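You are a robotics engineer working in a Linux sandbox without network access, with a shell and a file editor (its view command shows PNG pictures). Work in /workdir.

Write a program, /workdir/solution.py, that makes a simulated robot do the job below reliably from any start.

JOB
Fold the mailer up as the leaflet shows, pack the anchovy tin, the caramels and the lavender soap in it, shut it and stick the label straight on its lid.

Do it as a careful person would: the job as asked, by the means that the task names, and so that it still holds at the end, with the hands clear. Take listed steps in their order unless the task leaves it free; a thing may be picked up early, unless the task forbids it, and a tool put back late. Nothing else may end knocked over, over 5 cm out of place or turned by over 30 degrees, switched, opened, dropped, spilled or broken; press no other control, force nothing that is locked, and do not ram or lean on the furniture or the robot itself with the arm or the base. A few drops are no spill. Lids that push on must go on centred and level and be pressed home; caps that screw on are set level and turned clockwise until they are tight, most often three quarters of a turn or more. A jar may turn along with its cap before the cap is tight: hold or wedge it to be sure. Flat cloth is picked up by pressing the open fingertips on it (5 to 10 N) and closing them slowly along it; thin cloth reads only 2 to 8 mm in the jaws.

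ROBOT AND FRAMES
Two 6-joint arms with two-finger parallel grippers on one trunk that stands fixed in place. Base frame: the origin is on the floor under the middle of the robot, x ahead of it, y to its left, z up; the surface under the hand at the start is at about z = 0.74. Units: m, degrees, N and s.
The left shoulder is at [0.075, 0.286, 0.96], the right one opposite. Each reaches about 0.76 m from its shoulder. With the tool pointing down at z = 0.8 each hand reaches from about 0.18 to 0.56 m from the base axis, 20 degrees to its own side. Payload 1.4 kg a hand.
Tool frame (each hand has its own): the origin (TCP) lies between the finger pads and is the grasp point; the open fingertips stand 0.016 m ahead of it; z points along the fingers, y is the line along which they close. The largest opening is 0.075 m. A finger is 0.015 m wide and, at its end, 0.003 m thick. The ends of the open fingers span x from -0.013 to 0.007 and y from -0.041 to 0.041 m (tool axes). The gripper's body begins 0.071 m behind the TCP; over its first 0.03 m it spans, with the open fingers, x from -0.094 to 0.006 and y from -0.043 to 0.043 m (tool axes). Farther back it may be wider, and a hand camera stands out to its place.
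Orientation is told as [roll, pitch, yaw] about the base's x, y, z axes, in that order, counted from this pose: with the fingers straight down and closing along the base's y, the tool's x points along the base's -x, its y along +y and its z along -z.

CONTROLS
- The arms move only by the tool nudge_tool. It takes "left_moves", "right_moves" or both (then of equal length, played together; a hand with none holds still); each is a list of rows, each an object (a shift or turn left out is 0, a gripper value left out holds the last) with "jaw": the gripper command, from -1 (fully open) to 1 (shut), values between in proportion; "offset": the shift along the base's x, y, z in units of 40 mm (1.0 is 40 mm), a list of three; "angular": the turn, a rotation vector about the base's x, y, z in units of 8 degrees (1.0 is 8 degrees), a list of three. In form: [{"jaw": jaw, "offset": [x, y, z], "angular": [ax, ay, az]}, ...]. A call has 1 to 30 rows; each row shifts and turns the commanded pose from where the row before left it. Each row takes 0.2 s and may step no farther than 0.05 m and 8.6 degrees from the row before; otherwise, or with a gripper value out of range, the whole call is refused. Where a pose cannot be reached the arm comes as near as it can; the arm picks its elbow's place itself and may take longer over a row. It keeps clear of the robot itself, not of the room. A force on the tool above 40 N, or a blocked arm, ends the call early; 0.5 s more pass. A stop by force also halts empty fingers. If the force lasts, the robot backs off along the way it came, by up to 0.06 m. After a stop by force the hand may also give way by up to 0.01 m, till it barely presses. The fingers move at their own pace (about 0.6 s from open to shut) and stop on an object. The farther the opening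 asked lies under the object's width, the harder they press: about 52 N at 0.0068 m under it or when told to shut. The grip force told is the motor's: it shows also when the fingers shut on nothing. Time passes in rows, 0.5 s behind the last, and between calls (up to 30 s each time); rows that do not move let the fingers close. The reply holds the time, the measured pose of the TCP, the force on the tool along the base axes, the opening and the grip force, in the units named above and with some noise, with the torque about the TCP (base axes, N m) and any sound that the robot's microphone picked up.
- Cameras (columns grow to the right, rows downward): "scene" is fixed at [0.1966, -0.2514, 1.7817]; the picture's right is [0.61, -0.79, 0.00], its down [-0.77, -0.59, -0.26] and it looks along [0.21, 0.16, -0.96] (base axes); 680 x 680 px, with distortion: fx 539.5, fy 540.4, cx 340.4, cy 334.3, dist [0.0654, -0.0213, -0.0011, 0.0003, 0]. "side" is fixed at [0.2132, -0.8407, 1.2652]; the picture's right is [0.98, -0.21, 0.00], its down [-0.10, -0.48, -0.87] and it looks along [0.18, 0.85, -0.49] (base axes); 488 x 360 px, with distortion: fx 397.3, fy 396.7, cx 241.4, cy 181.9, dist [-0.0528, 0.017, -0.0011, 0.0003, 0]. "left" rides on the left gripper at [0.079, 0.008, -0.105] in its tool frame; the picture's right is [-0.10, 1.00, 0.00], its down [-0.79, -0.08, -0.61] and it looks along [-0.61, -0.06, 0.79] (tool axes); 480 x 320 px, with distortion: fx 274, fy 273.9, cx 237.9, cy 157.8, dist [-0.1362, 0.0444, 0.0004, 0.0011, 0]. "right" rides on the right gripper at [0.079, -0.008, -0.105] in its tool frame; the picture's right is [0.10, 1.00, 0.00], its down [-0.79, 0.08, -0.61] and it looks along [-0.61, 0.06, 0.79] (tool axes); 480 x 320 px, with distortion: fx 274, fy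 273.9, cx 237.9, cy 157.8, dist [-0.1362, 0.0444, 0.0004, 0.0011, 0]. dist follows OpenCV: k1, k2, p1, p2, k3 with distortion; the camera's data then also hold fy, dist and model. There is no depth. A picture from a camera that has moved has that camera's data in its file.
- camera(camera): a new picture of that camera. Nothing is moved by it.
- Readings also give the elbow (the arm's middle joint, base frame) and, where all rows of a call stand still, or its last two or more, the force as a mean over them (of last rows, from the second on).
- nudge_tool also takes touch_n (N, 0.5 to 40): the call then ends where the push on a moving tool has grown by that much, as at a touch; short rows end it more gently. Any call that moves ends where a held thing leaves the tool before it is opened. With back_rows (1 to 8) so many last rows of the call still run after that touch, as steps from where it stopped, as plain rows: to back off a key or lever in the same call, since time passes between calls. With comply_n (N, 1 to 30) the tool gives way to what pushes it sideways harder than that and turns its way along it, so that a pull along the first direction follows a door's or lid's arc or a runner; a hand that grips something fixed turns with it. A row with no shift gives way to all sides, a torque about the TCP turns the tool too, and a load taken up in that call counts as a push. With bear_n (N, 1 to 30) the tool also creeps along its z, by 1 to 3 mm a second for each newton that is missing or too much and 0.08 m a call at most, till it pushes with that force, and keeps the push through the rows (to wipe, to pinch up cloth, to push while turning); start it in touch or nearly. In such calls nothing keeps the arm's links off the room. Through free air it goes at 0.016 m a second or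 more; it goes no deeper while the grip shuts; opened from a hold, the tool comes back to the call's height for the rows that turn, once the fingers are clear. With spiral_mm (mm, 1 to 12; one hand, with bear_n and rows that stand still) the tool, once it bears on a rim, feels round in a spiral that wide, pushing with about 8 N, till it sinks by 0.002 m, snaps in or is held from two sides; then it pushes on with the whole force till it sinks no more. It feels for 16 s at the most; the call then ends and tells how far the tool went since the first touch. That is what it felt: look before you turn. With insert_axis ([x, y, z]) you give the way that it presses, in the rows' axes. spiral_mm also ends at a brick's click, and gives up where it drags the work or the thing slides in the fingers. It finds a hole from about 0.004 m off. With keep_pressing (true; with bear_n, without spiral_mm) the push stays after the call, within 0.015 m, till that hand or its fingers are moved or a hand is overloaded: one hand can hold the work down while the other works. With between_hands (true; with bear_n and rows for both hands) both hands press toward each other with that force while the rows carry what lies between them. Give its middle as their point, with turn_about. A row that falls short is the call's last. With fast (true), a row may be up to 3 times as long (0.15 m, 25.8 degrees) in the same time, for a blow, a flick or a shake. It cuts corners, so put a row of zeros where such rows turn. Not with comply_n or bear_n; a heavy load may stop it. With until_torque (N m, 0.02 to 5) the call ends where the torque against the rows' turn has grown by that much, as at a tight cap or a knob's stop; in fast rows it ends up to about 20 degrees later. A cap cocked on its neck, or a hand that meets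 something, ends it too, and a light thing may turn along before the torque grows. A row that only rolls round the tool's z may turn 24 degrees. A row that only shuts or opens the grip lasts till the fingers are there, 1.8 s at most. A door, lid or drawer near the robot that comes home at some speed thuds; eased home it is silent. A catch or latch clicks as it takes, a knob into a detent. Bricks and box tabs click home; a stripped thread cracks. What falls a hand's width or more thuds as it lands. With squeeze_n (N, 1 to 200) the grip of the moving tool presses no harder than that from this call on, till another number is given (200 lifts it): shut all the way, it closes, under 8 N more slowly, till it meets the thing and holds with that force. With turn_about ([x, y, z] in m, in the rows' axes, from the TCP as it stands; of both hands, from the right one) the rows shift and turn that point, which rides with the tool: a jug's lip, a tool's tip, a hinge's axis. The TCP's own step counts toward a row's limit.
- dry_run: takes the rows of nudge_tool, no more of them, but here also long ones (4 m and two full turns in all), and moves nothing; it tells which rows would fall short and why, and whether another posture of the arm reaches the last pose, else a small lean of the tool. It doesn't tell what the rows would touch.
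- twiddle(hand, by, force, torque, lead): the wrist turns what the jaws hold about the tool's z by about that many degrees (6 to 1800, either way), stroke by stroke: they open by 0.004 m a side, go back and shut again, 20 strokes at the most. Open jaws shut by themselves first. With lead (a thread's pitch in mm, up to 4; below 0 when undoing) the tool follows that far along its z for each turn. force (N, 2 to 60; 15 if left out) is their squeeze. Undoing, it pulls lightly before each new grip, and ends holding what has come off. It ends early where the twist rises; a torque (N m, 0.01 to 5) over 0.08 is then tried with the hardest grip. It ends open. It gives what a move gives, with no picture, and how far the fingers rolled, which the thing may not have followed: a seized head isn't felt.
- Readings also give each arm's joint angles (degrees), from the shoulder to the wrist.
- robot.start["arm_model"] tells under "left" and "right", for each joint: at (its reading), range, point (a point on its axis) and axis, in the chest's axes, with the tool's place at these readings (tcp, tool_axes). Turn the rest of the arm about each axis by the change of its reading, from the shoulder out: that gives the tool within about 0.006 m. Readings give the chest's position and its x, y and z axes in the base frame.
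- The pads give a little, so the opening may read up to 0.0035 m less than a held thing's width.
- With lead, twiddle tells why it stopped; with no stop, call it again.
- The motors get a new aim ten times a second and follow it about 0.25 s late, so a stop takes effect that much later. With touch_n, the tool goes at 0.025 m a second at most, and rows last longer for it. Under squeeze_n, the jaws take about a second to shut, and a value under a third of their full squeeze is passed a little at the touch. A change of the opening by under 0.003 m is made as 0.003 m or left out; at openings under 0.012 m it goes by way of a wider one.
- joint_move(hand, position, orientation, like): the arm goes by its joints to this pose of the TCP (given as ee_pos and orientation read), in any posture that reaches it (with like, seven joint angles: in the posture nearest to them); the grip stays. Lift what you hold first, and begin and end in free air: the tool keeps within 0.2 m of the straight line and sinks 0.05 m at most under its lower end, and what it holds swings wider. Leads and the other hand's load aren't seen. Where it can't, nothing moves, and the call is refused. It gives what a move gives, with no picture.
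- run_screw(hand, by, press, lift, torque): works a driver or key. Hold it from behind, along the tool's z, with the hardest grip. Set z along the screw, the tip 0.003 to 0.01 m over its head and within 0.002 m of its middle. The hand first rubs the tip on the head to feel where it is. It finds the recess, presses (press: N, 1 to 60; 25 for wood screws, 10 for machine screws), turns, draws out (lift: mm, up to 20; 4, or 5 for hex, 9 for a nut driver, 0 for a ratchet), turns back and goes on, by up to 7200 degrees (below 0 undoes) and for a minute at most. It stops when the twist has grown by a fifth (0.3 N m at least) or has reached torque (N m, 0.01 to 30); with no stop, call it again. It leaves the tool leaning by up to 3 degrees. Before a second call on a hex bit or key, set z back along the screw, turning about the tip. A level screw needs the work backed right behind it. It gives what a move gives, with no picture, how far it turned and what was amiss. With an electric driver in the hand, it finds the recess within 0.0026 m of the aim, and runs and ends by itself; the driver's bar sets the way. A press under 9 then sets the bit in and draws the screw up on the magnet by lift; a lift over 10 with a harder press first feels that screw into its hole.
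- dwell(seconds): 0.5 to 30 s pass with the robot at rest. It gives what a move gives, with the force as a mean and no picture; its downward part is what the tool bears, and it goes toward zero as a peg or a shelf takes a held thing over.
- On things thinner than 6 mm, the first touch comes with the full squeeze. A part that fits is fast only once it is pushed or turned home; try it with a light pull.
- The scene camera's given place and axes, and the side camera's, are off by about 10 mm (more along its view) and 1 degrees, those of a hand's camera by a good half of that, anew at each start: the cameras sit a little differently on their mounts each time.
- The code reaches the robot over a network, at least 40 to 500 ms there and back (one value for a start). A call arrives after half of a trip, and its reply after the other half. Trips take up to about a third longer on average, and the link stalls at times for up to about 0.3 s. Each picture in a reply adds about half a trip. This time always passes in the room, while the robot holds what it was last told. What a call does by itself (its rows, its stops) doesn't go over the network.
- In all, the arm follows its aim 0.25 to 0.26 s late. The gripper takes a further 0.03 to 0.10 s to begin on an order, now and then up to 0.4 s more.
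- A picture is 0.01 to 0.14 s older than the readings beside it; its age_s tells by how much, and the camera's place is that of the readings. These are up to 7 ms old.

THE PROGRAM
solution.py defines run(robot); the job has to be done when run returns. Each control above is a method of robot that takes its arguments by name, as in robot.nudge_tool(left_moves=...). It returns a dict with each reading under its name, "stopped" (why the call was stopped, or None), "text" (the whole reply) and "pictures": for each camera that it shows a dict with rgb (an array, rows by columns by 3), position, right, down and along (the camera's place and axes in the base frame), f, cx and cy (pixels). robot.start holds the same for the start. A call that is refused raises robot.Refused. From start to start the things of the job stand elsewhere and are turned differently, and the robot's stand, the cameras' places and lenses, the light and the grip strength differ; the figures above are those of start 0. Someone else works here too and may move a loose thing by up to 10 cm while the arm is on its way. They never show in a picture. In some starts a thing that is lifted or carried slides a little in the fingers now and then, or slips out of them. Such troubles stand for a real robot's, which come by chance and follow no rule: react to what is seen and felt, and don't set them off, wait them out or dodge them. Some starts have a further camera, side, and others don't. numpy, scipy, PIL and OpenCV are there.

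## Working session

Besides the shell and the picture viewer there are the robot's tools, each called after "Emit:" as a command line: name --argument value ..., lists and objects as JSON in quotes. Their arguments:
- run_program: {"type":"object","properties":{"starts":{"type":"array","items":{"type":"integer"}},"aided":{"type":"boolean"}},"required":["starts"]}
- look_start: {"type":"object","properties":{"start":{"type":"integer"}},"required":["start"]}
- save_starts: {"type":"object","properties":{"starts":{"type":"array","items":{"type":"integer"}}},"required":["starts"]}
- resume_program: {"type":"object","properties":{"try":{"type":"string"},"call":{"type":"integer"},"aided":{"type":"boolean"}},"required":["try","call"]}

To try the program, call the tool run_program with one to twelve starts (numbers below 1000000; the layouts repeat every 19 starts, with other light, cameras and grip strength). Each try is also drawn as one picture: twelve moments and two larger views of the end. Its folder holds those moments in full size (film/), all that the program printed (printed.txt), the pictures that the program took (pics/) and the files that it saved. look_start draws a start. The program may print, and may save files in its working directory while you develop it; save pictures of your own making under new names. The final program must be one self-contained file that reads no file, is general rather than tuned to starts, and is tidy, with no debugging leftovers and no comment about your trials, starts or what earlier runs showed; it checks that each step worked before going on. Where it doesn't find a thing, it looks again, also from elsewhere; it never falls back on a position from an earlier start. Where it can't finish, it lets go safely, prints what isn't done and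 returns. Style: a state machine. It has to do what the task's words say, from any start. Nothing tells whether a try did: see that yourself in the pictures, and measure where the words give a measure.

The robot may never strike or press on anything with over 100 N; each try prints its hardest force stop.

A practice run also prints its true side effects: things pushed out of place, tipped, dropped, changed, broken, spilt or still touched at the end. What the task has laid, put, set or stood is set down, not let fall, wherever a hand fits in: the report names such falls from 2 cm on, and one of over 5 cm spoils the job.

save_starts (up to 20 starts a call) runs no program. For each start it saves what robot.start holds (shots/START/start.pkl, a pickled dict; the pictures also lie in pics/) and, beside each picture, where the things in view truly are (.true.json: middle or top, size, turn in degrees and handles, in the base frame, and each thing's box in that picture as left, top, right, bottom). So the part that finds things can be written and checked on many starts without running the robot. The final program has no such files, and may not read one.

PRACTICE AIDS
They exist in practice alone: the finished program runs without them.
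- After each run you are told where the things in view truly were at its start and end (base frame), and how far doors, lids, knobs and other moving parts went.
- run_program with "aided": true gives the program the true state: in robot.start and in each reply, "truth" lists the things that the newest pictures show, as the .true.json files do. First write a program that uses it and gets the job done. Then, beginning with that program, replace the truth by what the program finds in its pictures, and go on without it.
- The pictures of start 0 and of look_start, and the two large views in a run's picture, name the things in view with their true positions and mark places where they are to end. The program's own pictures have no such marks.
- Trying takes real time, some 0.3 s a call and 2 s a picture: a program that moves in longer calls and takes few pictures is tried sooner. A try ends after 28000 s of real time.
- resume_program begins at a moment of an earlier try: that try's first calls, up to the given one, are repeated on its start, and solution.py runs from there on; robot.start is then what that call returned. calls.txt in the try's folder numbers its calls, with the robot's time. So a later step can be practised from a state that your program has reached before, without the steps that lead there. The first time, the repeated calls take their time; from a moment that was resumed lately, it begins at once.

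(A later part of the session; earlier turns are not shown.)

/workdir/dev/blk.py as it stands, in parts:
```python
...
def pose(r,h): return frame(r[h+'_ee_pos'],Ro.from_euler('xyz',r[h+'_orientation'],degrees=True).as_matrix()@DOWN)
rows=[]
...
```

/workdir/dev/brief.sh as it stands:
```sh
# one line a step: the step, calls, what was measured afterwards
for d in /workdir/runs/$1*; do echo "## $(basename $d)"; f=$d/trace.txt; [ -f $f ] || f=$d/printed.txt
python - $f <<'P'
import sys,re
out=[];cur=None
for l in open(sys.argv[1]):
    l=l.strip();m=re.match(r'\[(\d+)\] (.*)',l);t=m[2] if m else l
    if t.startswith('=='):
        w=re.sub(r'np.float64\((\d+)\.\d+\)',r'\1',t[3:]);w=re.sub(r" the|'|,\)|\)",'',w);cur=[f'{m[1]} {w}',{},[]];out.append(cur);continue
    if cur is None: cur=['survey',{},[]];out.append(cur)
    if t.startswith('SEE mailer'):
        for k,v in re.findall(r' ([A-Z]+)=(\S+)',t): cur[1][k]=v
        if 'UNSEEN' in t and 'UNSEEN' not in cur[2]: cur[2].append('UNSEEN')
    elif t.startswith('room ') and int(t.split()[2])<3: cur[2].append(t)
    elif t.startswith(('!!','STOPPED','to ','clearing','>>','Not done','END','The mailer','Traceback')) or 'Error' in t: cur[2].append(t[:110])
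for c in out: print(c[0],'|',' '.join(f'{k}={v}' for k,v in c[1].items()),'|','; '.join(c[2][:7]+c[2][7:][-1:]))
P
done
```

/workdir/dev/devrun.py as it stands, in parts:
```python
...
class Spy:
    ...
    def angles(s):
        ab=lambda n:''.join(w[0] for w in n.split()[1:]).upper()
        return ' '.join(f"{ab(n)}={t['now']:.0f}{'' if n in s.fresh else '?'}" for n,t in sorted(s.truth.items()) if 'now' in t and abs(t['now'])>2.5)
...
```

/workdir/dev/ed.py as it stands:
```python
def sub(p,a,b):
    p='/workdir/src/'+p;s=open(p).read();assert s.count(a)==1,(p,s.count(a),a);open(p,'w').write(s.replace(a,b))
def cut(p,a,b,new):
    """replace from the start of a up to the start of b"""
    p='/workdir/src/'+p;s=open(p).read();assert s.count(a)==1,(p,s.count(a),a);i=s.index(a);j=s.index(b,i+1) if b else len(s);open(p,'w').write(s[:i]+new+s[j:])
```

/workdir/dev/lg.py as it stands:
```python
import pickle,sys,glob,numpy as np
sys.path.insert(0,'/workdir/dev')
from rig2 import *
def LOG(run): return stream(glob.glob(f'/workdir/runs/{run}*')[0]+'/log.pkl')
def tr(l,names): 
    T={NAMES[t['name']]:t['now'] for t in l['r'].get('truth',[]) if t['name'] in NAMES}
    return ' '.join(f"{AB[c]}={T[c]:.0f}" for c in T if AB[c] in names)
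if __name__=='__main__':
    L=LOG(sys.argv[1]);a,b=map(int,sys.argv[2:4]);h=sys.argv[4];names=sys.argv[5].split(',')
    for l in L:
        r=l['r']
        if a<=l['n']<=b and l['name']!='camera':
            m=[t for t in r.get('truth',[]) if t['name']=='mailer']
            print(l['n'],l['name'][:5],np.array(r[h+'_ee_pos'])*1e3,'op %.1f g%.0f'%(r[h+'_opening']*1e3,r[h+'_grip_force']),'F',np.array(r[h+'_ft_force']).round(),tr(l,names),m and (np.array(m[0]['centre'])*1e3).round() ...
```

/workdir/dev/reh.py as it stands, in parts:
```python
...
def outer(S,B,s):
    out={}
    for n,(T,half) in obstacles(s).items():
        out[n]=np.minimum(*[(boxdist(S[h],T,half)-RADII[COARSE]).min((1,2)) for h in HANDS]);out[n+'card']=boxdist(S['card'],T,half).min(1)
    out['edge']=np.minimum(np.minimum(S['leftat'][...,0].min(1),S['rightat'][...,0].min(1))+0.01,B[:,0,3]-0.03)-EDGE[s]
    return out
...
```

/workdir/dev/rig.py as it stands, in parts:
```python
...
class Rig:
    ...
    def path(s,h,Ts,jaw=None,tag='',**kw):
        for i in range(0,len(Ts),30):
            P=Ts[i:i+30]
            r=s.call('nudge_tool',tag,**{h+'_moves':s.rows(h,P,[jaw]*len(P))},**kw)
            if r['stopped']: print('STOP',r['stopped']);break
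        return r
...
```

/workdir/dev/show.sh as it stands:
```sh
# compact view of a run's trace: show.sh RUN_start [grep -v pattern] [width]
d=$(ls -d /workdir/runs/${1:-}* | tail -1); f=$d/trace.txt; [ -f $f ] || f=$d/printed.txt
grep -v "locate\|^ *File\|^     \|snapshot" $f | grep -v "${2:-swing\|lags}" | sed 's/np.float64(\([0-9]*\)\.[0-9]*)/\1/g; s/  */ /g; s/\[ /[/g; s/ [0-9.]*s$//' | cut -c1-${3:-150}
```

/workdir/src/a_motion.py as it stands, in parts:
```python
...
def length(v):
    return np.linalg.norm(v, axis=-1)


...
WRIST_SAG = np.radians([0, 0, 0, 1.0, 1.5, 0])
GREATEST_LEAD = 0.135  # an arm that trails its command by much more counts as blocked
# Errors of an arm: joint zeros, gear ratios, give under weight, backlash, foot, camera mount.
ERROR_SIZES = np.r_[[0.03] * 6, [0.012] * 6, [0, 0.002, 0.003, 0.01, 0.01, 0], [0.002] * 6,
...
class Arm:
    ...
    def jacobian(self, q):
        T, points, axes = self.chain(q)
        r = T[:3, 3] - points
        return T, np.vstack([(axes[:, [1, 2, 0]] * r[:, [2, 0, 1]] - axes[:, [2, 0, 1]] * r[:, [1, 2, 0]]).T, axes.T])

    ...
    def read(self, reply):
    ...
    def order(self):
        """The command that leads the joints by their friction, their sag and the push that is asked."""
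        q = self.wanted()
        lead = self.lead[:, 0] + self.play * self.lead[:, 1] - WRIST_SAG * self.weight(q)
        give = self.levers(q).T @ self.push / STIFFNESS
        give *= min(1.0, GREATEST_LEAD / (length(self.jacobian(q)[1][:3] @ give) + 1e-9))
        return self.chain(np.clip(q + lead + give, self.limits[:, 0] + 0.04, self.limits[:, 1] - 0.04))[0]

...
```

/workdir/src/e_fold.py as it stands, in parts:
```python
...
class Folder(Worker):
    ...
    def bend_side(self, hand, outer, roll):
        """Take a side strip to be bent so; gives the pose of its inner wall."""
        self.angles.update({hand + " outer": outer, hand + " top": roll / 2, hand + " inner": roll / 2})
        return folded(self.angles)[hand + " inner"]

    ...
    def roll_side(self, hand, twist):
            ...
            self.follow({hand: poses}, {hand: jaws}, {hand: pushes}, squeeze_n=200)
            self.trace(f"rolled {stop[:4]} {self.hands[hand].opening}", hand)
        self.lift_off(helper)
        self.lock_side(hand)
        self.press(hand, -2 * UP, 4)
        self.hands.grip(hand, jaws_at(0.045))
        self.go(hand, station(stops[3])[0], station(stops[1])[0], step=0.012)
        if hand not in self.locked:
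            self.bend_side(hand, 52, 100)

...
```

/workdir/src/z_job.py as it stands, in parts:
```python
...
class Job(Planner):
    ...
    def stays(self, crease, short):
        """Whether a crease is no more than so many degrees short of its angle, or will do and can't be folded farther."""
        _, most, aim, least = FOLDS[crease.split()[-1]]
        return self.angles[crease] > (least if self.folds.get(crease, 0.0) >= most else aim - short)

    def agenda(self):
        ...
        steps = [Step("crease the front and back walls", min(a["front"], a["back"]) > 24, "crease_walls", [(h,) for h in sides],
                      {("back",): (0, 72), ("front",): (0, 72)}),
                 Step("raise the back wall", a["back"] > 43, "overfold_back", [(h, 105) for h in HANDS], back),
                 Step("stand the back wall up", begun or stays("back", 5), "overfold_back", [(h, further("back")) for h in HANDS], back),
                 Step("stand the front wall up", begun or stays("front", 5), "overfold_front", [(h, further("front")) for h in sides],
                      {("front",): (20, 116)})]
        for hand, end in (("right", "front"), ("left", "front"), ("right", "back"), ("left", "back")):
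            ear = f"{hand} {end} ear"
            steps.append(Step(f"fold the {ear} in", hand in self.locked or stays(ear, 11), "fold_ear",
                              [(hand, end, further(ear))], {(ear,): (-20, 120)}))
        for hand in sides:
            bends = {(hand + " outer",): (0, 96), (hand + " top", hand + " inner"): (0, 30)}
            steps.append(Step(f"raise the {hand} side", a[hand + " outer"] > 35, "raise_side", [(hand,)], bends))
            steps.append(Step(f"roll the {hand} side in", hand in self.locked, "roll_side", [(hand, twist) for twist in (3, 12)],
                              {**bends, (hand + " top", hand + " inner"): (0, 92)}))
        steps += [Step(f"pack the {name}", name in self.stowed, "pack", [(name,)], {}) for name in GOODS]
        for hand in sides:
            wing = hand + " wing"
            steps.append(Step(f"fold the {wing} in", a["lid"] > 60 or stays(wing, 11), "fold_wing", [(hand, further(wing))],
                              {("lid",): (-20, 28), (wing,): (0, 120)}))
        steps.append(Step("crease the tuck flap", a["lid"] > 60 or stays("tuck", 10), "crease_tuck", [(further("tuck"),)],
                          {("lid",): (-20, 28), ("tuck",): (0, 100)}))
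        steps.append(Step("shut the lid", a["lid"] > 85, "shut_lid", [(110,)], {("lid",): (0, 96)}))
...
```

```bash
cd /workdir; python - <<'E'
import sys;sys.path.insert(0,'/workdir/dev')
from ed import *
sub('e_fold.py','''            self.bend_side(hand, 52, 100)''','''            self.angles.update({hand + " outer": 52.0, hand + " top": 34.0, hand + " inner": 70.0})''')
sub('z_job.py','''{**bends, (hand + " top", hand + " inner"): (0, 92)}))''','''{(hand + " outer",): (0, 96), (hand + " top",): (0, 92), (hand + " inner",): (0, 116)}))''')
sub('z_job.py','''hand in self.locked or stays(ear, 11)''','''a[hand + " outer"] > 35 or stays(ear, 11)''')
E
bash dev/show.sh 076_start9 "lags" 170 | awk '/\[103\]/,/\[141\]/' | head -50; python dev/lg.py 076_start9 108 130 left B,F; echo; bash dev/brief.sh 076_start3;  bash dev/show.sh 076_start3 "lags" 170 | awk '/\[258\]|\[259\]|\[260\]/,/\[297\]/' | head -40
```

```text
 [103] rooms [-40.4 17.5]
 [103] == crease the front and back walls ('left',)
 [104] room l 52
 [108] SEE mailer 395 8 y-16.2 err -10 -2 -0.2
 [109] room r 35
 [113] SEE mailer 394 9 y-16.1 err -11 -1 -0.1
 [117] down l [-129.5 36.2 1. ] miss [0.7 -0.2 -1. ] felt [0.4 -0.3 -4.2]
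 [119] edge l [-116.9 35.3 2.5] miss [-3.9 0.7 -1.5] felt [7.8 -0.2 -3.7]
 [122] down l [-126.5 33.3 1.8] miss [-2.3 2.7 -1.8] felt [0.4 0.1 -5.1]
 [124] edge l [-116.9 33.4 1.5] miss [-3.9 2.6 0.3] felt [7.6 0.4 -3.6]
 [126] STOPPED stopped in row 4 (left hand): the arm was blocked (hand on something outside); the commanded pose is now the measured one
 !! stopped in row 4 (left hand): the arm was blocked (hand on something outside); the commanded pose is now the measured one ['swing', 'follow', 'follow', 'send', 'play'
While working: stopped in row 4 (left hand): the arm was blocked (hand on something outside); the commanded pose is now the measured one
 [133] room l 84
 [136] room r 82
 [141] SEE mailer 395 10 y-16.6 err -11 -0 0.4
109 joint [313.5  63.1 788.5] op 74.9 g0 F [0. 0. 2.] F=0 B=-0 [405.  10. 741.] 
110 nudge [313.3  63.2 788.3] op 74.9 g0 F [0. 0. 2.] B=-0 F=0 [405.  10. 741.] 
114 nudge [313.1  63.2 788.1] op 74.9 g0 F [0. 0. 2.] B=-0 F=0 [405.  10. 742.] 
115 nudge [313.   63.2 788.1] op 74.9 g0 F [1. 1. 2.] B=-0 F=0 [405.  10. 742.] 
116 nudge [318.4  58.  771. ] op 74.9 g0 F [-1.  0.  2.] B=-0 F=0 [405.  10. 742.] 
117 nudge [320.4  59.2 763.1] op 74.9 g0 F [-6.  3.  3.] F=0 B=-0 [405.  10. 742.] 
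118 nudge [329.8  55.2 765. ] op 74.9 g0 F [-7.  4.  2.] F=-0 B=-0 [405.  10. 742.] 
119 nudge [332.   55.2 765.4] op 74.9 g0 F [-13.   6.   4.] F=-0 B=-0 [405.  10. 742.] 
120 nudge [328.8  54.8 765.4] op 74.9 g0 F [-5.  2. -0.] F=-0 B=0 [405.  10. 742.] 
121 nudge [316.2  62.  769.9] op 74.9 g0 F [ 5. -2. -2.] B=0 F=-0 [405.  10. 742.] 
122 nudge [322.6  56.1 764.2] op 74.9 g0 F [-4.  5.  3.] F=-0 B=0 [405.  10. 742.] 
123 nudge [329.9  53.4 764.2] op 74.9 g0 F [-10.   4.   2.] F=-0 B=-0 [405.  10. 742.] 
124 nudge [331.4  53.4 764.5] op 74.9 g0 F [-13.   6.   4.] F=-0 B=-0 [405.  10. 742.] 
125 nudge [332.4  53.6 765.8] op 74.9 g0 F [-14.   7.   1.] F=-0 B=0 [405.  10. 742.] 
126 nudge [329.6  53.9 771.9] op 74.9 g0 F [-1. -1.  1.] F=0 B=2 [406.  10. 744.] ['stopped in row 4 (left hand): the arm was blocked (hand on something outside); the command']
127 nudge [329.5  53.8 772. ] op 74.9 g0 F [-3.  2. -2.] F=0 B=2 [406.  10. 744.] 
128 nudge [329.6  53.8 772. ] op 74.9 g0 F [-2.  2. -1.] F=0 B=2 [406.  10. 744.] 
129 nudge [341.9  45.1 849.3] op 74.9 g0 F [-1. -0. -3.] B=-0 F=0 [406.  10. 741.] 
130 nudge [339.9  47.2 849. ] op 74.9 g0 F [-2. -0. -3.] B=-0 F=0 [406.  10. 741.] 

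## 076_start3
survey |  | to [360. 120.] 32 in 24; clearing anchovy tin; clearing caramels; room l -8; !! the caramels has moved ['arrange', 'clear', 'clear_away', 'drag', 'near_good']; to [360. 120.] 32 in 24; clearing caramels
259 crease front and back walls (right |  | STOPPED stopped in row 4 (right hand): the arm was blocked (hand on something outside); the commanded pose is ; !! stopped in row 4 (right hand): the arm was blocked (hand on something outside); the commanded pose is now t
297 crease front and back walls (right |  | STOPPED stopped in row 4 (right hand): the arm was blocked (hand on something outside); the commanded pose is ; !! stopped in row 4 (right hand): the arm was blocked (hand on something outside); the commanded pose is now t; END arranging 335 856s 10:05  | 387 116 742 y43 t0
 [258] room r 85
 [259] rooms [11. -595.]
 [259] == crease the front and back walls ('right',)
 [260] room r 46
 [264] SEE mailer 362 118 y43.1 err -23 1 0.1
 [265] room l 35
 [269] SEE mailer 362 117 y43.1 err -23 0 0.1
 [273] down r [-134.8 -35.5 -0.4] miss [6. -0.5 0.4] felt [0.3 -0.2 -2.5]
 [275] edge r [-117.7 -36.6 0.4] miss [-3.1 0.6 -0.8] felt [7.7 0.1 -2.8]
 [278] down r [-132.1 -35.5 -0.4] miss [3.3 -0.5 0.4] felt [0.5 -0.1 -3.1]
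 [280] edge r [-117. -37.5 0.2] miss [-3.8 1.5 -0.6] felt [8.1 0.3 -4.9]
 [282] STOPPED stopped in row 4 (right hand): the arm was blocked (hand on something outside); the commanded pose is now the measured one
 !! stopped in row 4 (right hand): the arm was blocked (hand on something outside); the commanded pose is now the measured one ['swing', 'follow', 'follow', 'send', 'play
While working: stopped in row 4 (right hand): the arm was blocked (hand on something outside); the commanded pose is now the measured one
 [289] room r 84
 [292] room l 87
 [297] SEE mailer 363 117 y43.3 err -23 1 0.3
```

```bash
cd /workdir; cat dev/blk.py; python - <<'E'
import sys;sys.path.insert(0,'/workdir/dev')
from lg import *
L={l['n']:l for l in LOG('076_start9')}
for n in (124,125,126):
    print(n,[(np.array(m['offset'])*40).round(1).tolist()+(np.array(m['angular'])*8).round(1).tolist() for m in L[n]['kw']['left_moves']],L[n]['r']['clock'],L[n]['r']['left_joint angles'])
print(L[126]['r']['text'][:900])
E
```

```text
"""Reconstruct the commanded pose and compare with the measured, to learn the criterion of 'blocked'."""
from lg import *
from scipy.spatial.transform import Rotation as Ro
def pose(r,h): return frame(r[h+'_ee_pos'],Ro.from_euler('xyz',r[h+'_orientation'],degrees=True).as_matrix()@DOWN)
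rows=[]
for run in sorted(glob.glob('/workdir/runs/07[56]_*')):
    L=stream(run+'/log.pkl');st=stream(run+'/looks.pkl');st=st[0][1] if st[0][0]=='start' else st[0][0]
    C={h:pose(st,h) for h in HANDS};A={h:Arm(h,st) for h in HANDS};prev=st
    for l in L:
        r=l['r']
        if l['name']=='joint_move': C[l['kw']['hand']]=frame(l['kw']['position'],Ro.from_euler('xyz',l['kw']['orientation'],degrees=True).as_matrix()@DOWN)
        if l['name']!='nudge_tool': continue
        stop=r['stopped'];m=re.search(r'row (\d+)',stop or '')
        for h in HANDS:
            rs=l['kw'].get(h+'_moves',[])
            for x in rs[:int(m[1]) if m else 99]: C[h]=moved(C[h],np.r_[np.array(x['offset'])*.04,np.radians(np.array(x['angular'])*8)])
            blocked=bool(stop and 'blocked' in stop and h in stop)
            if rs and (blocked or not stop):
                P=pose(prev if blocked else r,h);g=gap(C[h],P);dq=np.degrees(A[h].posture(C[h])-A[h].posture(P))
                if length(g[:3])>0.09 or blocked: rows.append((blocked,length(g[:3])*1e3,np.degrees(length(g[3:])),dq,run[14:],l['n'],len(rs),np.round(r[h+'_ft_force']),np.degrees(A[h].posture(C[h]))))
        if stop: C={h:pose(r,h) for h in HANDS}
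        prev=r
for b in rows:
    if b[0]: print('B %.0f %.0f'%b[1:3],*b[3:])
ok=[b for b in rows if not b[0]]
for j in (1,2,3,4):
    b=max(ok,key=lambda b:abs(b[3][j]));print('max joint',j,'%.0f %.0f'%b[1:3],*b[3:])
for b in sorted(ok,key=lambda b:-b[1])[:2]: print('ok %.0f %.0f'%b[1:3],*b[3:])
124 [[9.5, -4.7, 5.2, -1.0, -2.2, -0.0], [9.4, -4.6, 5.6, -1.0, -2.2, 0.0], [9.3, -4.4, 6.0, -1.0, -2.2, 0.0]] 182.0 [43.3, 29.9, 0.0, 120.0, 17.0, 78.3, -70.0]
125 [[1.9, -1.8, 3.8, -0.4, -0.4, 0.0], [1.9, -1.8, 3.8, -0.4, -0.4, 0.0], [1.9, -1.8, 3.8, -0.4, -0.4, 0.0]] 183.2 [43.2, 29.9, 0.0, 119.6, 17.7, 78.3, -70.0]
126 [[3.6, -3.2, 17.5, -1.3, -1.5, -0.0], [-0.3, 0.3, 2.5, 0.0, 0.0, -0.0], [-0.3, 0.3, 2.5, 0.0, 0.1, -0.0], [-0.3, 0.3, 2.4, 0.0, 0.1, -0.0]] 185.1 [43.3, 28.8, 0.0, 119.3, 19.7, 77.9, -69.9]
clock: 185.1
left_ee_pos: [0.3296, 0.0539, 0.7719]
left_orientation: [7.7, -15.4, -115.5]
left_ft_force: [-1.3, -1.1, 0.6]
left_wrist_torque: [-0.05, -0.04, 0.0]
left_opening: 0.0749
left_grip_force: 0.0
left_joint angles: [43.3, 28.8, 0.0, 119.3, 19.7, 77.9, -69.9]
left_elbow: [0.167, 0.199, 1.191]
right_ee_pos: [0.4845, -0.0489, 0.7591]
right_orientation: [23.1, -35.3, 46.5]
right_ft_force: [-0.7, -1.5, 3.1]
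right_wrist_torque: [-0.06, -0.1, 0.01]
right_opening: 0.0
right_grip_force: 34.3
right_joint angles: [21.1, 52.7, 0.0, 85.4, 19.3, 54.3, -25.5]
right_elbow: [0.2748, -0.217, 1.12]
left joints allow a turn about the tool's z of: [40.0, -200.0]
chest position: [-0.0002, -0.0, 0.96]
chest axes: [[1.0, 0.0, 0.0002], [0.0, 1.0, 0.0], [-0.0002, 0.0, 1.0]]
stops so far: 1
stopped in row 4 (left hand): the arm was blocked (hand on something outside); the commanded pose is now the measured
```

```bash
cd /workdir; python - <<'E'
import sys;sys.path.insert(0,'/workdir/dev')
s=open('/workdir/dev/blk.py').read()
s=s[:s.index('for b in rows:')].replace("if length(g[:3])>0.09 or blocked: rows.append((blocked,","if length(g[:3])>0.06 or blocked: rows.append((g[:3]*1e3,np.array([sum(x['offset'][i] for x in rs)*40 for i in range(3)]),(P[:3,3]-pose(prev,h)[:3,3])*1e3 if not blocked else (pose(r,h)[:3,3]-pose(prev,h)[:3,3])*1e3,blocked,")
exec(s)
np.set_printoptions(precision=0)
for b in rows:
    if b[3]: print('B',*b[:3],'%.0f %.0f'%b[4:6],*b[6:11])
up=[b for b in rows if not b[3] and b[0][2]>0]
print(len(up))
for b in sorted(up,key=lambda b:-b[4])[:14]: print('ok',*b[:3],'%.0f %.0f'%b[4:6],*b[6:11])
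print()
for b in sorted([b for b in rows if not b[3]],key=lambda b:-b[5])[:6]: print('ok',*b[:3],'%.0f %.0f'%b[4:6],*b[6:11])
print()
for b in sorted([b for b in rows if not b[3]],key=lambda b:-b[4])[:6]: print('ok',*b[:3],'%.0f %.0f'%b[4:6],*b[6:11])
E
```

```text
B [-116.   91.  -90.] [-103.   81.  -67.] [0. 0. 0.] 173 31 [ 0.  9.  5. 16. -0.  3.] 075_start5 506 6 [-2.  1.  7.]
B [-108. -104. -114.] [-95. -92. -83.] [-0. -1. -1.] 188 30 [ 0. 11.  6. 13. -3.  3.] 075_start5 686 6 [-1. -0.  5.]
B [-119.  -83.  -96.] [-103.  -74.  -69.] [ 0.  0. -1.] 174 30 [ 0. 10.  5. 14. -1.  3.] 075_start5 768 6 [-0. -1.  5.]
B [ -57.  211. -140.] [ -53.  219. -140.] [ -54.  210. -106.] 259 78 [ 30.  41. -30.  -9.   4. -49.] 076_start1 114 13 [ 3.  9. -2.]
B [50. 55. 69.] [ 5.  4. 37.] [-3. -1.  8.] 101 18 [ -0.  -5.  -3. -10.   0.  -2.] 076_start3 282 4 [-0. -1. -0.]
B [52. 54. 70.] [ 5.  4. 37.] [-3. -1.  6.] 102 18 [-0. -5. -4. -9.  1. -2.] 076_start3 320 4 [-0.  1.  1.]
B [ 70. -39.  61.] [ 3. -2. 25.] [-3.  0.  6.] 101 18 [-1. -4. -4. -9.  3. -3.] 076_start9 126 4 [-1. -1.  1.]
126
ok [ 64. -30.  65.] [ 6. -3.  7.] [ 1. -1.  2.] 96 18 [ -1.  -3.  -4. -10.   1.  -2.] 076_start8 184 2 [-9.  2. -7.]
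ok [ 60. -29.  67.] [ 6. -1.  8.] [ 2. -0.  3.] 95 17 [ -1.  -3.  -4. -10.   3.  -2.] 076_start0 184 3 [-10.  -0.  -7.]
ok [ 69. -39.  52.] [ 4. -3. 29.] [1. 0. 8.] 94 18 [ -1.  -3.  -4. -10.   3.  -3.] 076_start9 159 4 [-10.   2.  -5.]
ok [ 67. -38.  52.] [ 1.  1. 22.] [ 2.  0. 22.] 93 18 [ -1.  -3.  -4. -10.   3.  -3.] 076_start9 160 4 [-9.  2. -4.]
ok [ 71. -33.  50.] [ 5. -3. 29.] [1. 0. 9.] 93 18 [ -1.  -3.  -4. -10.   3.  -3.] 076_start8 145 4 [-9.  3. -5.]
ok [ 70. -32.  48.] [ 1.  1. 22.] [ 3. -0. 23.] 91 17 [ -1.  -3.  -4. -10.   2.  -3.] 076_start8 146 4 [-9.  2. -4.]
ok [ 65. -35.  49.] [ 2.  2. 19.] [ 5. -1. 21.] 88 17 [ -1.  -3.  -3. -10.   3.  -3.] 076_start9 161 4 [-9.  2. -4.]
ok [ 56. -29.  62.] [ 5. -2.  7.] [1. 0. 2.] 88 16 [-1. -3. -4. -8.  3. -2.] 076_start0 183 2 [-9.  2. -8.]
ok [ 59. -28.  59.] [ 7. -2.  9.] [ 2. -0.  3.] 88 16 [-1. -3. -4. -8.  1. -2.] 076_start8 183 3 [-8.  1. -7.]
ok [53. 29. 63.] [3. 1. 5.] [ 2. -0.  3.] 87 15 [-2. -3. -4. -7.  4. -2.] 075_start2 232 3 [-9. -2. -6.]
ok [ 66. -31.  47.] [ 1.  1. 18.] [ 5. -1. 20.] 86 17 [ -1.  -2.  -4. -10.   2.  -3.] 076_start8 147 4 [-9.  2. -3.]
ok [53. 29. 61.] [ 2. -1.  3.] [2. 0. 5.] 85 15 [-2. -3. -4. -7.  4. -2.] 075_start2 233 3 [-10.  -3.  -6.]
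ok [ 68. -37.  36.] [ 6. -5. 11.] [1. 0. 1.] 85 17 [ -1.  -1.  -4. -11.   3.  -3.] 076_start9 125 3 [-14.   7.   1.]
ok [52. 28. 61.] [6. 4. 9.] [2. 0. 5.] 84 15 [-2. -3. -3. -7.  4. -2.] 075_start2 231 2 [-8. -1. -7.]

ok [-107.   92.  -78.] [-102.   86.  -67.] [ -8.   3. -13.] 161 30 [ 0.  8.  4. 17.  0.  2.] 075_start2 666 6 [-2.  2. 27.]
ok [-118.   49.  -65.] [-113.   47.  -56.] [ -9.   4. -10.] 143 27 [ 0.  7.  4. 15.  2.  3.] 075_start5 581 6 [-1.  0. 26.]
ok [-119.  -49.  -72.] [-110.  -49.  -58.] [-8. -5. -9.] 147 26 [ 0.  8.  4. 13.  0.  3.] 075_start5 852 3 [-4. -2. 30.]
ok [ -52.  -67. -110.] [ -52.  -65. -100.] [ -4.  -4. -12.] 139 25 [-0.  8.  4.  6. 18.  0.] 075_start5 666 10 [-2. -1. 26.]
ok [-95.  79. -81.] [-11.   8.  -9.] [ -0.  -1. -11.] 148 25 [-0.  9.  6. 10. -0. -1.] 075_start5 929 3 [ 2. -2. 27.]
ok [-78.  69. -70.] [-72.  62. -54.] [-6.  3. -8.] 126 23 [-0.  7.  3. 12.  0.  2.] 076_start2 662 5 [-4.  2. 24.]

ok [-107.   92.  -78.] [-102.   86.  -67.] [ -8.   3. -13.] 161 30 [ 0.  8.  4. 17.  0.  2.] 075_start2 666 6 [-2.  2. 27.]
ok [-95.  79. -81.] [-11.   8.  -9.] [ -0.  -1. -11.] 148 25 [-0.  9.  6. 10. -0. -1.] 075_start5 929 3 [ 2. -2. 27.]
ok [-119.  -49.  -72.] [-110.  -49.  -58.] [-8. -5. -9.] 147 26 [ 0.  8.  4. 13.  0.  3.] 075_start5 852 3 [-4. -2. 30.]
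ok [-118.   49.  -65.] [-113.   47.  -56.] [ -9.   4. -10.] 143 27 [ 0.  7.  4. 15.  2.  3.] 075_start5 581 6 [-1.  0. 26.]
ok [ -52.  -67. -110.] [ -52.  -65. -100.] [ -4.  -4. -12.] 139 25 [-0.  8.  4.  6. 18.  0.] 075_start5 666 10 [-2. -1. 26.]
ok [-84.  70. -83.] [-11.   8. -10.] [-2.  1. -6.] 138 22 [-0.  9.  6.  7. -0. -1.] 075_start5 928 3 [-0. -2. 27.]
```

```bash
cd /workdir; python - <<'E'
import sys;sys.path.insert(0,'/workdir/dev')
s=open('/workdir/dev/blk.py').read()
s=s[:s.index('for b in rows:')].replace("if length(g[:3])>0.09 or blocked: rows.append((blocked,","if length(g[:3])>0.06 or blocked: rows.append((g[:3]*1e3,np.array([sum(x['offset'][i] for x in rs)*40 for i in range(3)]),(P[:3,3]-pose(prev,h)[:3,3])*1e3 if not blocked else (pose(r,h)[:3,3]-pose(prev,h)[:3,3])*1e3,blocked,")
exec(s)
np.set_printoptions(precision=0)
for f in range(4,32,2):
    c=[b for b in rows if not b[3] and f<=length(b[10])<f+2]
    if c: b=max(c,key=lambda b:b[4]);print(f,len(c),*b[:3],'%.0f %.0f'%b[4:6],*b[6:11])
E
```

```text
4 2 [  7.  -8. -96.] [  8.  -4. -45.] [0. 0. 0.] 97 2 [ -1.  11.   4. -13.   0.   1.] 076_start1 138 4 [-1. -4.  1.]
6 4 [  6.  -6. -87.] [-1.  2. 10.] [-0.  0.  0.] 87 2 [ -1.  10.   4. -13.   0.   1.] 076_start1 139 3 [-2. -6. -1.]
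8 52 [ 66. -31.  47.] [ 1.  1. 18.] [ 5. -1. 20.] 86 17 [ -1.  -2.  -4. -10.   2.  -3.] 076_start8 147 4 [-9.  2. -3.]
10 53 [ 64. -30.  65.] [ 6. -3.  7.] [ 1. -1.  2.] 96 18 [ -1.  -3.  -4. -10.   1.  -2.] 076_start8 184 2 [-9.  2. -7.]
12 14 [ 60. -29.  67.] [ 6. -1.  8.] [ 2. -0.  3.] 95 17 [ -1.  -3.  -4. -10.   3.  -2.] 076_start0 184 3 [-10.  -0.  -7.]
14 11 [ 68. -37.  36.] [ 6. -5. 11.] [1. 0. 1.] 85 17 [ -1.  -1.  -4. -11.   3.  -3.] 076_start9 125 3 [-14.   7.   1.]
16 5 [-36. -44. -71.] [17. 22. 24.] [3. 2. 3.] 91 13 [ 0.  6.  3.  2.  7. -2.] 076_start0 185 3 [-2. -0. 16.]
18 19 [-38. -44. -83.] [-31. -37. -75.] [  0.   5. -11.] 102 20 [-0.  5.  3.  4. 16.  0.] 076_start0 787 10 [ 0.  2. 18.]
20 11 [-41. -34. -83.] [17. 19. 25.] [2. 1. 3.] 99 12 [ 1.  7.  4.  1.  6. -1.] 076_start0 161 3 [ 2. -1. 20.]
22 18 [-77. -62. -80.] [-68. -58. -60.] [-5. -4. -6.] 127 21 [ 0.  7.  3. 10. -2.  1.] 076_start0 736 5 [-1. -2. 23.]
24 34 [-67. -77. -89.] [-68. -76. -89.] [ -6.  -3. -12.] 135 22 [-0.  8.  5.  8.  9. -2.] 076_start8 178 5 [-0. -1. 24.]
26 41 [-107.   92.  -78.] [-102.   86.  -67.] [ -8.   3. -13.] 161 30 [ 0.  8.  4. 17.  0.  2.] 075_start2 666 6 [-2.  2. 27.]
28 16 [-71. -47. -50.] [-9. -5. -7.] [-1.  0. -5.] 99 17 [-0.  7.  4.  6. -3. -0.] 075_start2 741 3 [-0. -0. 28.]
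30 8 [-119.  -49.  -72.] [-110.  -49.  -58.] [-8. -5. -9.] 147 26 [ 0.  8.  4. 13.  0.  3.] 075_start5 852 3 [-4. -2. 30.]
```

```bash
cd /workdir; python - <<'E'
import sys;sys.path.insert(0,'/workdir/dev')
s=open('/workdir/dev/blk.py').read()
s=s[:s.index('for b in rows:')].replace("if length(g[:3])>0.09 or blocked: rows.append((blocked,","if length(g[:3])>0.06 or blocked: rows.append((g[:3]*1e3,np.array([sum(x['offset'][i] for x in rs)*40 for i in range(3)]),(P[:3,3]-pose(prev,h)[:3,3])*1e3 if not blocked else (pose(r,h)[:3,3]-pose(prev,h)[:3,3])*1e3,blocked,")
exec(s)
np.set_printoptions(precision=0)
for b in sorted([b for b in rows if not b[3] and b[4]>101],key=lambda b:length(b[2])/b[9])[:8]: print('ok',*b[:3],'%.0f %.0f'%b[4:6],*b[6:11])
E
grep -h "blocked" runs/0[0-7]*/printed.txt 2>/dev/null | cut -c1-100 | sort | uniq -c | sort -rn | head -20
```

```text
ok [  12.  -13. -104.] [ 10.  -3. -46.] [ 0.  0. -0.] 105 2 [ -2.  12.   4. -14.   0.  -1.] 076_start1 166 4 [-0. -1.  2.]
ok [-41. -31. -89.] [-39. -35. -81.] [-3. -1. -4.] 103 19 [ 1.  7.  3. -3. 18.  1.] 075_start5 904 10 [-1. -1. 27.]
ok [-81. -52. -54.] [-9. -5. -6.] [ 0. -0. -2.] 110 19 [ 0.  8.  5.  6. -3. -0.] 075_start2 742 3 [-1.  1. 27.]
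ok [-75.  63. -79.] [-11.   8. -10.] [-1. -0. -3.] 126 21 [-0.  8.  5.  7. -0. -1.] 075_start5 927 3 [-0. -1. 26.]
ok [-38. -44. -83.] [-31. -37. -75.] [  0.   5. -11.] 102 20 [-0.  5.  3.  4. 16.  0.] 076_start0 787 10 [ 0.  2. 18.]
ok [ -52.  -67. -110.] [ -52.  -65. -100.] [ -4.  -4. -12.] 139 25 [-0.  8.  4.  6. 18.  0.] 075_start5 666 10 [-2. -1. 26.]
ok [-65.  55. -72.] [-11.   8. -11.] [-2.  1. -4.] 112 18 [ 0.  8.  4.  6.  0. -1.] 075_start5 926 3 [-2.  1. 22.]
ok [-65. -45. -84.] [-53. -45. -64.] [-1. -2. -4.] 116 17 [ 0.  8.  4.  4.  8. -2.] 076_start9 115 3 [-3. -3. 25.]
      1    [768] STOPPED stopped in row 6 (right hand): the arm was blocked (hand on something outside); the
      1    [686] STOPPED stopped in row 6 (right hand): the arm was blocked (hand on something outside); the
      1    [506] STOPPED stopped in row 6 (left hand): the arm was blocked (hand on something outside); the 
```

```bash
cd /workdir; python - <<'E'
import sys;sys.path.insert(0,'/workdir/dev')
from ed import *
sub('a_motion.py','''GREATEST_LEAD = 0.135  # an arm that trails its command by much more counts as blocked
''','')
sub('a_motion.py','''        give *= min(1.0, GREATEST_LEAD / (length(self.jacobian(q)[1][:3] @ give) + 1e-9))
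''','''        shares = np.linspace(0, 1, 41)
        trails = length((lead + np.outer(shares, give)) @ self.jacobian(q)[1][:3].T)
        give *= shares[trails < 0.058 + 0.0037 * length(self.push)].max(initial=0.0)  # an arm that trails by more counts as blocked
''')
E
bash dev/show.sh 076_start8 "lags\|swing" 200 | awk '/\[329\]/,/\[345\]/' | head -30; python dev/lg.py 076_start8 329 337 left B,F,L,LW,T; echo; bash dev/show.sh 076_start9 "lags\|swing" 200 | awk '/\[492\]/,/\[520\]/' | head -30;  python dev/lg.py 076_start9 492 510 left B,F,L,LW,T,LBE
```

```text
 [329] SEE mailer 384 33 y-1.1 err -15 1 -0.1 B=84 L=3
 [329] scan back 84 181
 [329] scan lid 4 124
 [329] scan left wing 0 34
 [329] scan right wing 0 46
 [329] SEE mailer 384 33 y-1.1 err -15 1 -0.1
 [329] rooms [22. 8.8]
 [329] == stand the front wall up ('right', 152)
 [330] room l 16
 [331] STOPPED stopped in row 22 (left hand): the force on the tool passed its limit at 40 N (the readings are from after the stop); the commanded pose is now the measured one
 !! stopped in row 22 (left hand): the force on the tool passed its limit at 40 N (the readings are from after the stop); the commanded pose is now the measured one ['travel', 'go', 'follow', 'send', 
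While working: stopped in row 22 (left hand): the force on the tool passed its limit at 40 N (the readings are from after the stop); the commanded pose is now the measured one
 [336] room l 79
 [341] SEE mailer 385 32 y-1.3 err -15 0 -0.3
 [341] scan front 40 160
 [341] SEE mailer 385 32 y-1.3 err -15 0 -0.3
 [341] SEE feeder 549 -226 y-12.7 err -16 3 0.3
 [341] SEE anchovy tin 360 444 y52.4 err -15 -3 -0.6
 [341] SEE caramels 598 413 y38.5 err -16 -2 0.5
 [341] SEE lavender soap 322 -283 y137.8 err -15 3 0.8
 [341] rooms [22. 8.5]
 [341] == stand the front wall up ('right', 152)
 [342] room l 16
 [346] SEE mailer 385 32 y-1.5 err -16 1 0.5 LBE=0(-5)
 [350] room r 8
 [353] SEE mailer 385 31 y-1.6 err -16 0 0.4 LBE=0(-5)
 [368] held r [-18.6 -54.8 29.2] miss [2.2 8.5 -3.6] felt [3.6 2.3 -7.6]
 [375] room l 80
 [378] room r 74
 [383] SEE mailer 386 31 y-1.5 err -15 0 -0.5 F=85(85) LFE=0(-10) RFE=0(-10)
330 joint [328.2 291.2 919.5] op 0.0 g41 F [5. 1. 2.] LW=3 [399.  32. 742.] 
331 nudge [408.8 126.  761.6] op 0.0 g41 F [-0.  0.  0.] B=84 LW=3 F=42 L=1 [400.  32. 741.] ['stopped in row 22 (left hand): the force on the tool passed its limit at 40 N (the reading']
332 nudge [408.7 126.2 761.6] op 0.0 g41 F [-3. -0. -0.] B=84 LW=3 F=42 L=1 [400.  32. 741.] 
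333 nudge [410.  173.2 818.8] op 0.0 g40 F [-2. -2. -4.] LW=3 B=84 L=1 F=42 [400.  32. 741.] 
334 nudge [409.8 173.3 819. ] op 0.0 g41 F [-1. -1. -3.] LW=3 B=84 L=1 F=42 [400.  32. 741.] 
335 nudge [413.3 173.4 855.3] op 0.0 g40 F [-1. -1. -4.] LW=3 L=1 B=84 T=-0 F=42 [400.  32. 741.] 
336 joint [411.8 173.5 855.7] op 0.0 g41 F [-1. -1. -4.] LW=3 L=1 B=84 T=-0 F=42 [400.  32. 741.] 
337 nudge [326.7 288.7 916.2] op 0.0 g41 F [ 4.  1. -0.] LW=3 [400.  32. 741.] 

 [492] rooms [22.]
 [492] == fold the left back ear in ('left', 'back', 142)
 [493] room r 41
 [497] SEE mailer 388 1 y-2.4 err -11 0 0.6 RFE=88(83)
 [500] room l 20
 [503] SEE mailer 388 2 y-2.3 err -11 1 0.7 LBE=0(-12) RFE=88(83) RBE=84(83)
 [505] STOPPED stopped in row 3 (left hand): the force on the tool passed its limit at 40 N (the readings are from after the stop); the commanded pose is now the measured one
While working: stopped in row 3 (left hand): the force on the tool passed its limit at 40 N (the readings are from after the stop); the commanded pose is now the measured one
 !! the left hand can't reach [0.5 0.2 0.9] ['travel', 'rise', 'go', 'follow', 'plan']
 [511] room r 77
 [516] SEE mailer 392 2 y-4.0 err -11 1 0.0 L=-1(1) LFE=86(85) LBE=10(-12) RFE=85
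 [516] scan left back ear -16 44
 [516] SEE mailer 392 2 y-4.0 err -11 1 0.0 LBE=-14(-12)
 [516] SEE feeder 621 -278 y24.9 err -9 3 -0.1
 [516] SEE anchovy tin 385 307 y29.1 err -12 -3 0.1
 [516] SEE caramels 621 180 y16.8 err -12 0 -0.2
 [516] SEE lavender soap 354 -423 y19.9 err -8 1 -0.1
 [516] rooms [4.1]
 [516] station for 10 steps, worth 38
 [516] to [380. 0.] 0 in 2
 [517] room r 36
 [519] room l 37
 [523] SEE mailer 392 2 y-4.0 err -11 1 -0.0
 [533] SEE mailer 384 -0 y-1.8 err -11 -0 0.2 RFE=87(83)
 [535] room l 73
 [538] room r 73
 [539] rooms [22.]
 [539] == fold the left back ear in ('left', 'back', 142)
 [540] room r 41
 [544] SEE mailer 384 0 y-1.8 err -11 0 0.2 RFE=87(83)
492 nudge [334.7 257.9 917.7] op 0.0 g34 F [ 2. -1. -2.] LW=0 [399.   1. 742.] 
493 joint [334.8 258.  917.7] op 0.0 g35 F [ 2. -0. -2.] LW=0 [399.   1. 742.] 
494 nudge [334.9 258.1 918.1] op 0.0 g35 F [ 2. -2. -2.] F=80 B=78 L=1 [399.   1. 742.] 
498 nudge [335.  258.2 918.2] op 0.0 g34 F [ 2. -1. -2.] F=80 B=78 L=1 [399.   1. 741.] 
499 nudge [335.1 258.3 918.3] op 0.0 g34 F [ 2. -1. -2.] F=80 B=78 L=1 [399.   1. 741.] 
500 joint [335.1 258.1 918.4] op 0.0 g35 F [ 2. -0. -2.] F=80 B=78 L=1 [399.   1. 741.] 
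501 nudge [489.3 177.6 780.1] op 0.0 g34 F [-5. -0.  2.] LBE=-12 LW=0 [399.   1. 741.] 
504 nudge [483.1 141.5 768.7] op 0.0 g34 F [0. 2. 2.] LBE=-26 LW=0 [399.   1. 742.] 
505 nudge [478.  142.8 766.3] op 0.0 g0 F [-10.   2.   2.] LBE=-17 LW=0 [403.   1. 742.] ['stopped in row 3 (left hand): the force on the tool passed its limit at 40 N (the readings']
506 nudge [477.8 142.3 766.9] op 0.0 g0 F [-11.   2.   2.] LBE=-16 LW=0 [403.   1. 742.] 
507 nudge [499.4 176.8 825.2] op 0.0 g0 F [-12.  -1.   1.] LW=0 LBE=-12 [403.   1. 742.] 
508 nudge [495.7 177.5 824.1] op 0.0 g0 F [-4. -1.  2.] LW=0 LBE=-12 [403.   1. 742.] 
509 nudge [495.7 177.6 824. ] op 0.0 g0 F [-4. -1.  1.] LW=0 LBE=-12 [403.   1. 742.] 
510 nudge [495.7 177.7 823.9] op 0.0 g0 F [-4. -1.  1.] LW=0 LBE=-12 [403.   1. 742.] 
```

```bash
cd /workdir; python - <<'E'
import sys;sys.path.insert(0,'/workdir/dev')
from lg import *
L={l['n']:l for l in LOG('076_start9')}
for n in (501,504,505,506,507,508):
    print(n,len(L[n]['kw']['left_moves']),np.array([np.r_[np.array(m['offset'])*40,np.array(m['angular'])*8] for m in L[n]['kw']['left_moves']])[-3:].round().tolist(),L[n]['r']['left_joint angles'],L[n]['r']['left_orientation'],L[n]['r']['left_ft_force'])
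print(L[505]['r']['text'][-500:])
L={l['n']:l for l in LOG('076_start8')}
for n in (331,343,):
    print(n,len(L[n]['kw']['left_moves']),np.array([np.r_[np.array(m['offset'])*40,np.array(m['angular'])*8] for m in L[n]['kw']['left_moves']])[-7:].round().tolist(),L[n]['r']['left_joint angles'],L[n]['r']['left_orientation'],L[n]['r']['left_ee_pos'])
print(L[331]['r']['text'][-500:])
E
tail -5 runs/076_start8/printed.txt; tail -3 runs/076_start8/calls.txt
```

```text
501 14 [[13.0, -9.0, -10.0, -0.0, 5.0, 4.0], [-5.0, -0.0, -25.0, 0.0, 1.0, -0.0], [0.0, 0.0, 0.0, 0.0, 0.0, 0.0]] [2.4, 73.6, 0.0, 44.7, 75.3, 60.1, 35.0] [-17.3, 28.0, 31.9] [-4.8, -0.5, 2.5]
504 5 [[-1.0, -10.0, -5.0, -0.0, -0.0, -0.0], [-1.0, -10.0, -5.0, -0.0, -0.0, -0.0], [0.0, 0.0, 0.0, 0.0, 0.0, 0.0]] [6.6, 73.7, 0.0, 47.2, 71.3, 59.4, 39.8] [-16.4, 28.7, 32.3] [0.5, 2.2, 1.7]
505 3 [[-7.0, 12.0, 13.0, 0.0, -2.0, 2.0], [-3.0, 0.0, 1.0, -0.0, -1.0, 1.0], [-3.0, -0.0, 1.0, -0.0, -1.0, 1.0]] [6.2, 71.8, 0.0, 52.1, 68.2, 58.6, 40.3] [-16.9, 29.3, 33.0] [-9.6, 2.3, 1.8]
506 3 [[0.0, -3.0, 2.0, -1.0, -0.0, 0.0], [0.0, 0.0, 0.0, 0.0, -0.0, -0.0], [0.0, 0.0, 0.0, 0.0, 0.0, 0.0]] [6.3, 72.0, 0.0, 51.5, 68.9, 58.6, 40.3] [-16.6, 29.6, 33.1] [-11.2, 1.5, 2.2]
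507 6 [[-1.0, 6.0, 1.0, 0.0, 1.0, -0.0], [2.0, 6.0, 10.0, 0.0, 0.0, -0.0], [7.0, 6.0, 8.0, -0.0, -1.0, -0.0]] [2.2, 73.2, 0.0, 35.0, 84.5, 59.7, 35.6] [-17.9, 27.8, 32.3] [-11.5, -0.9, 1.2]
661 928.5 s camera
662 928.6 s camera
663 928.8 s cameraTraceback (most recent call last):
  File "<stdin>", line 5, in <module>
KeyError: 'left_moves'
```

```bash
cd /workdir; python - <<'E'
import sys;sys.path.insert(0,'/workdir/dev')
from lg import *
L={l['n']:l for l in LOG('076_start8')}
for n in (331,342,343,344):
  if 'left_moves' in L[n]['kw']:
    print(n,len(L[n]['kw']['left_moves']),np.array([np.r_[np.array(m['offset'])*40,np.array(m['angular'])*8] for m in L[n]['kw']['left_moves']])[-9:].round().astype(int).tolist(),L[n]['r']['left_joint angles'],L[n]['r']['left_orientation'],L[n]['r']['left_ee_pos'],L[n]['r']['clock']-L[n-1]['r']['clock'])
print(L[331]['r']['text'][-600:])
E
```

```text
331 22 [[5, -9, -4, -2, 4, 5], [5, -9, -4, -2, 4, 5], [5, -9, -4, -2, 4, 5], [5, -9, -4, -2, 4, 5], [5, -9, -4, -2, 5, 5], [-1, 0, -28, 0, 0, 0], [-1, 0, -28, 0, 0, 0], [10, -1, -24, 0, -2, 0], [0, 0, 0, 0, 0, 0]] [5.7, 43.9, 0.0, 118.4, 10.3, 50.9, 98.9] [-2.3, 39.6, 89.8] [0.4088, 0.126, 0.7616] 5.199999999999989
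343 22 [[5, -9, -4, -2, 4, 5], [5, -9, -4, -2, 4, 5], [5, -9, -4, -2, 4, 5], [5, -10, -4, -2, 4, 5], [5, -10, -4, -2, 5, 5], [-1, 0, -28, 0, 0, 0], [-1, 0, -28, 0, 0, 0], [9, -1, -24, 0, -2, 0], [0, 0, 0, 0, 0, 0]] [5.9, 44.4, 0.0, 117.5, 9.7, 50.7, 98.8] [-3.6, 39.9, 88.6] [0.4139, 0.1236, 0.7621] 5.099999999999966
 [7.9, -15.0, 25.6]
right_ft_force: [1.1, 0.4, 0.9]
right_wrist_torque: [-0.01, -0.03, 0.02]
right_opening: 0.0
right_grip_force: 36.7
right_joint angles: [11.9, 1.5, 0.0, 116.9, 48.8, 78.8, -13.5]
right_elbow: [0.0861, -0.2939, 1.2238]
left joints allow a turn about the tool's z of: [230.0, -10.0]
chest position: [-0.0001, 0.0, 0.9599]
chest axes: [[1.0, 0.0, 0.0], [0.0, 1.0, 0.0], [0.0, 0.0, 1.0]]
stops so far: 1, the hardest at 40 N
stopped in row 22 (left hand): the force on the tool passed its limit at 40 N (the readings are from after the stop); the commanded pose is now the measured one
```

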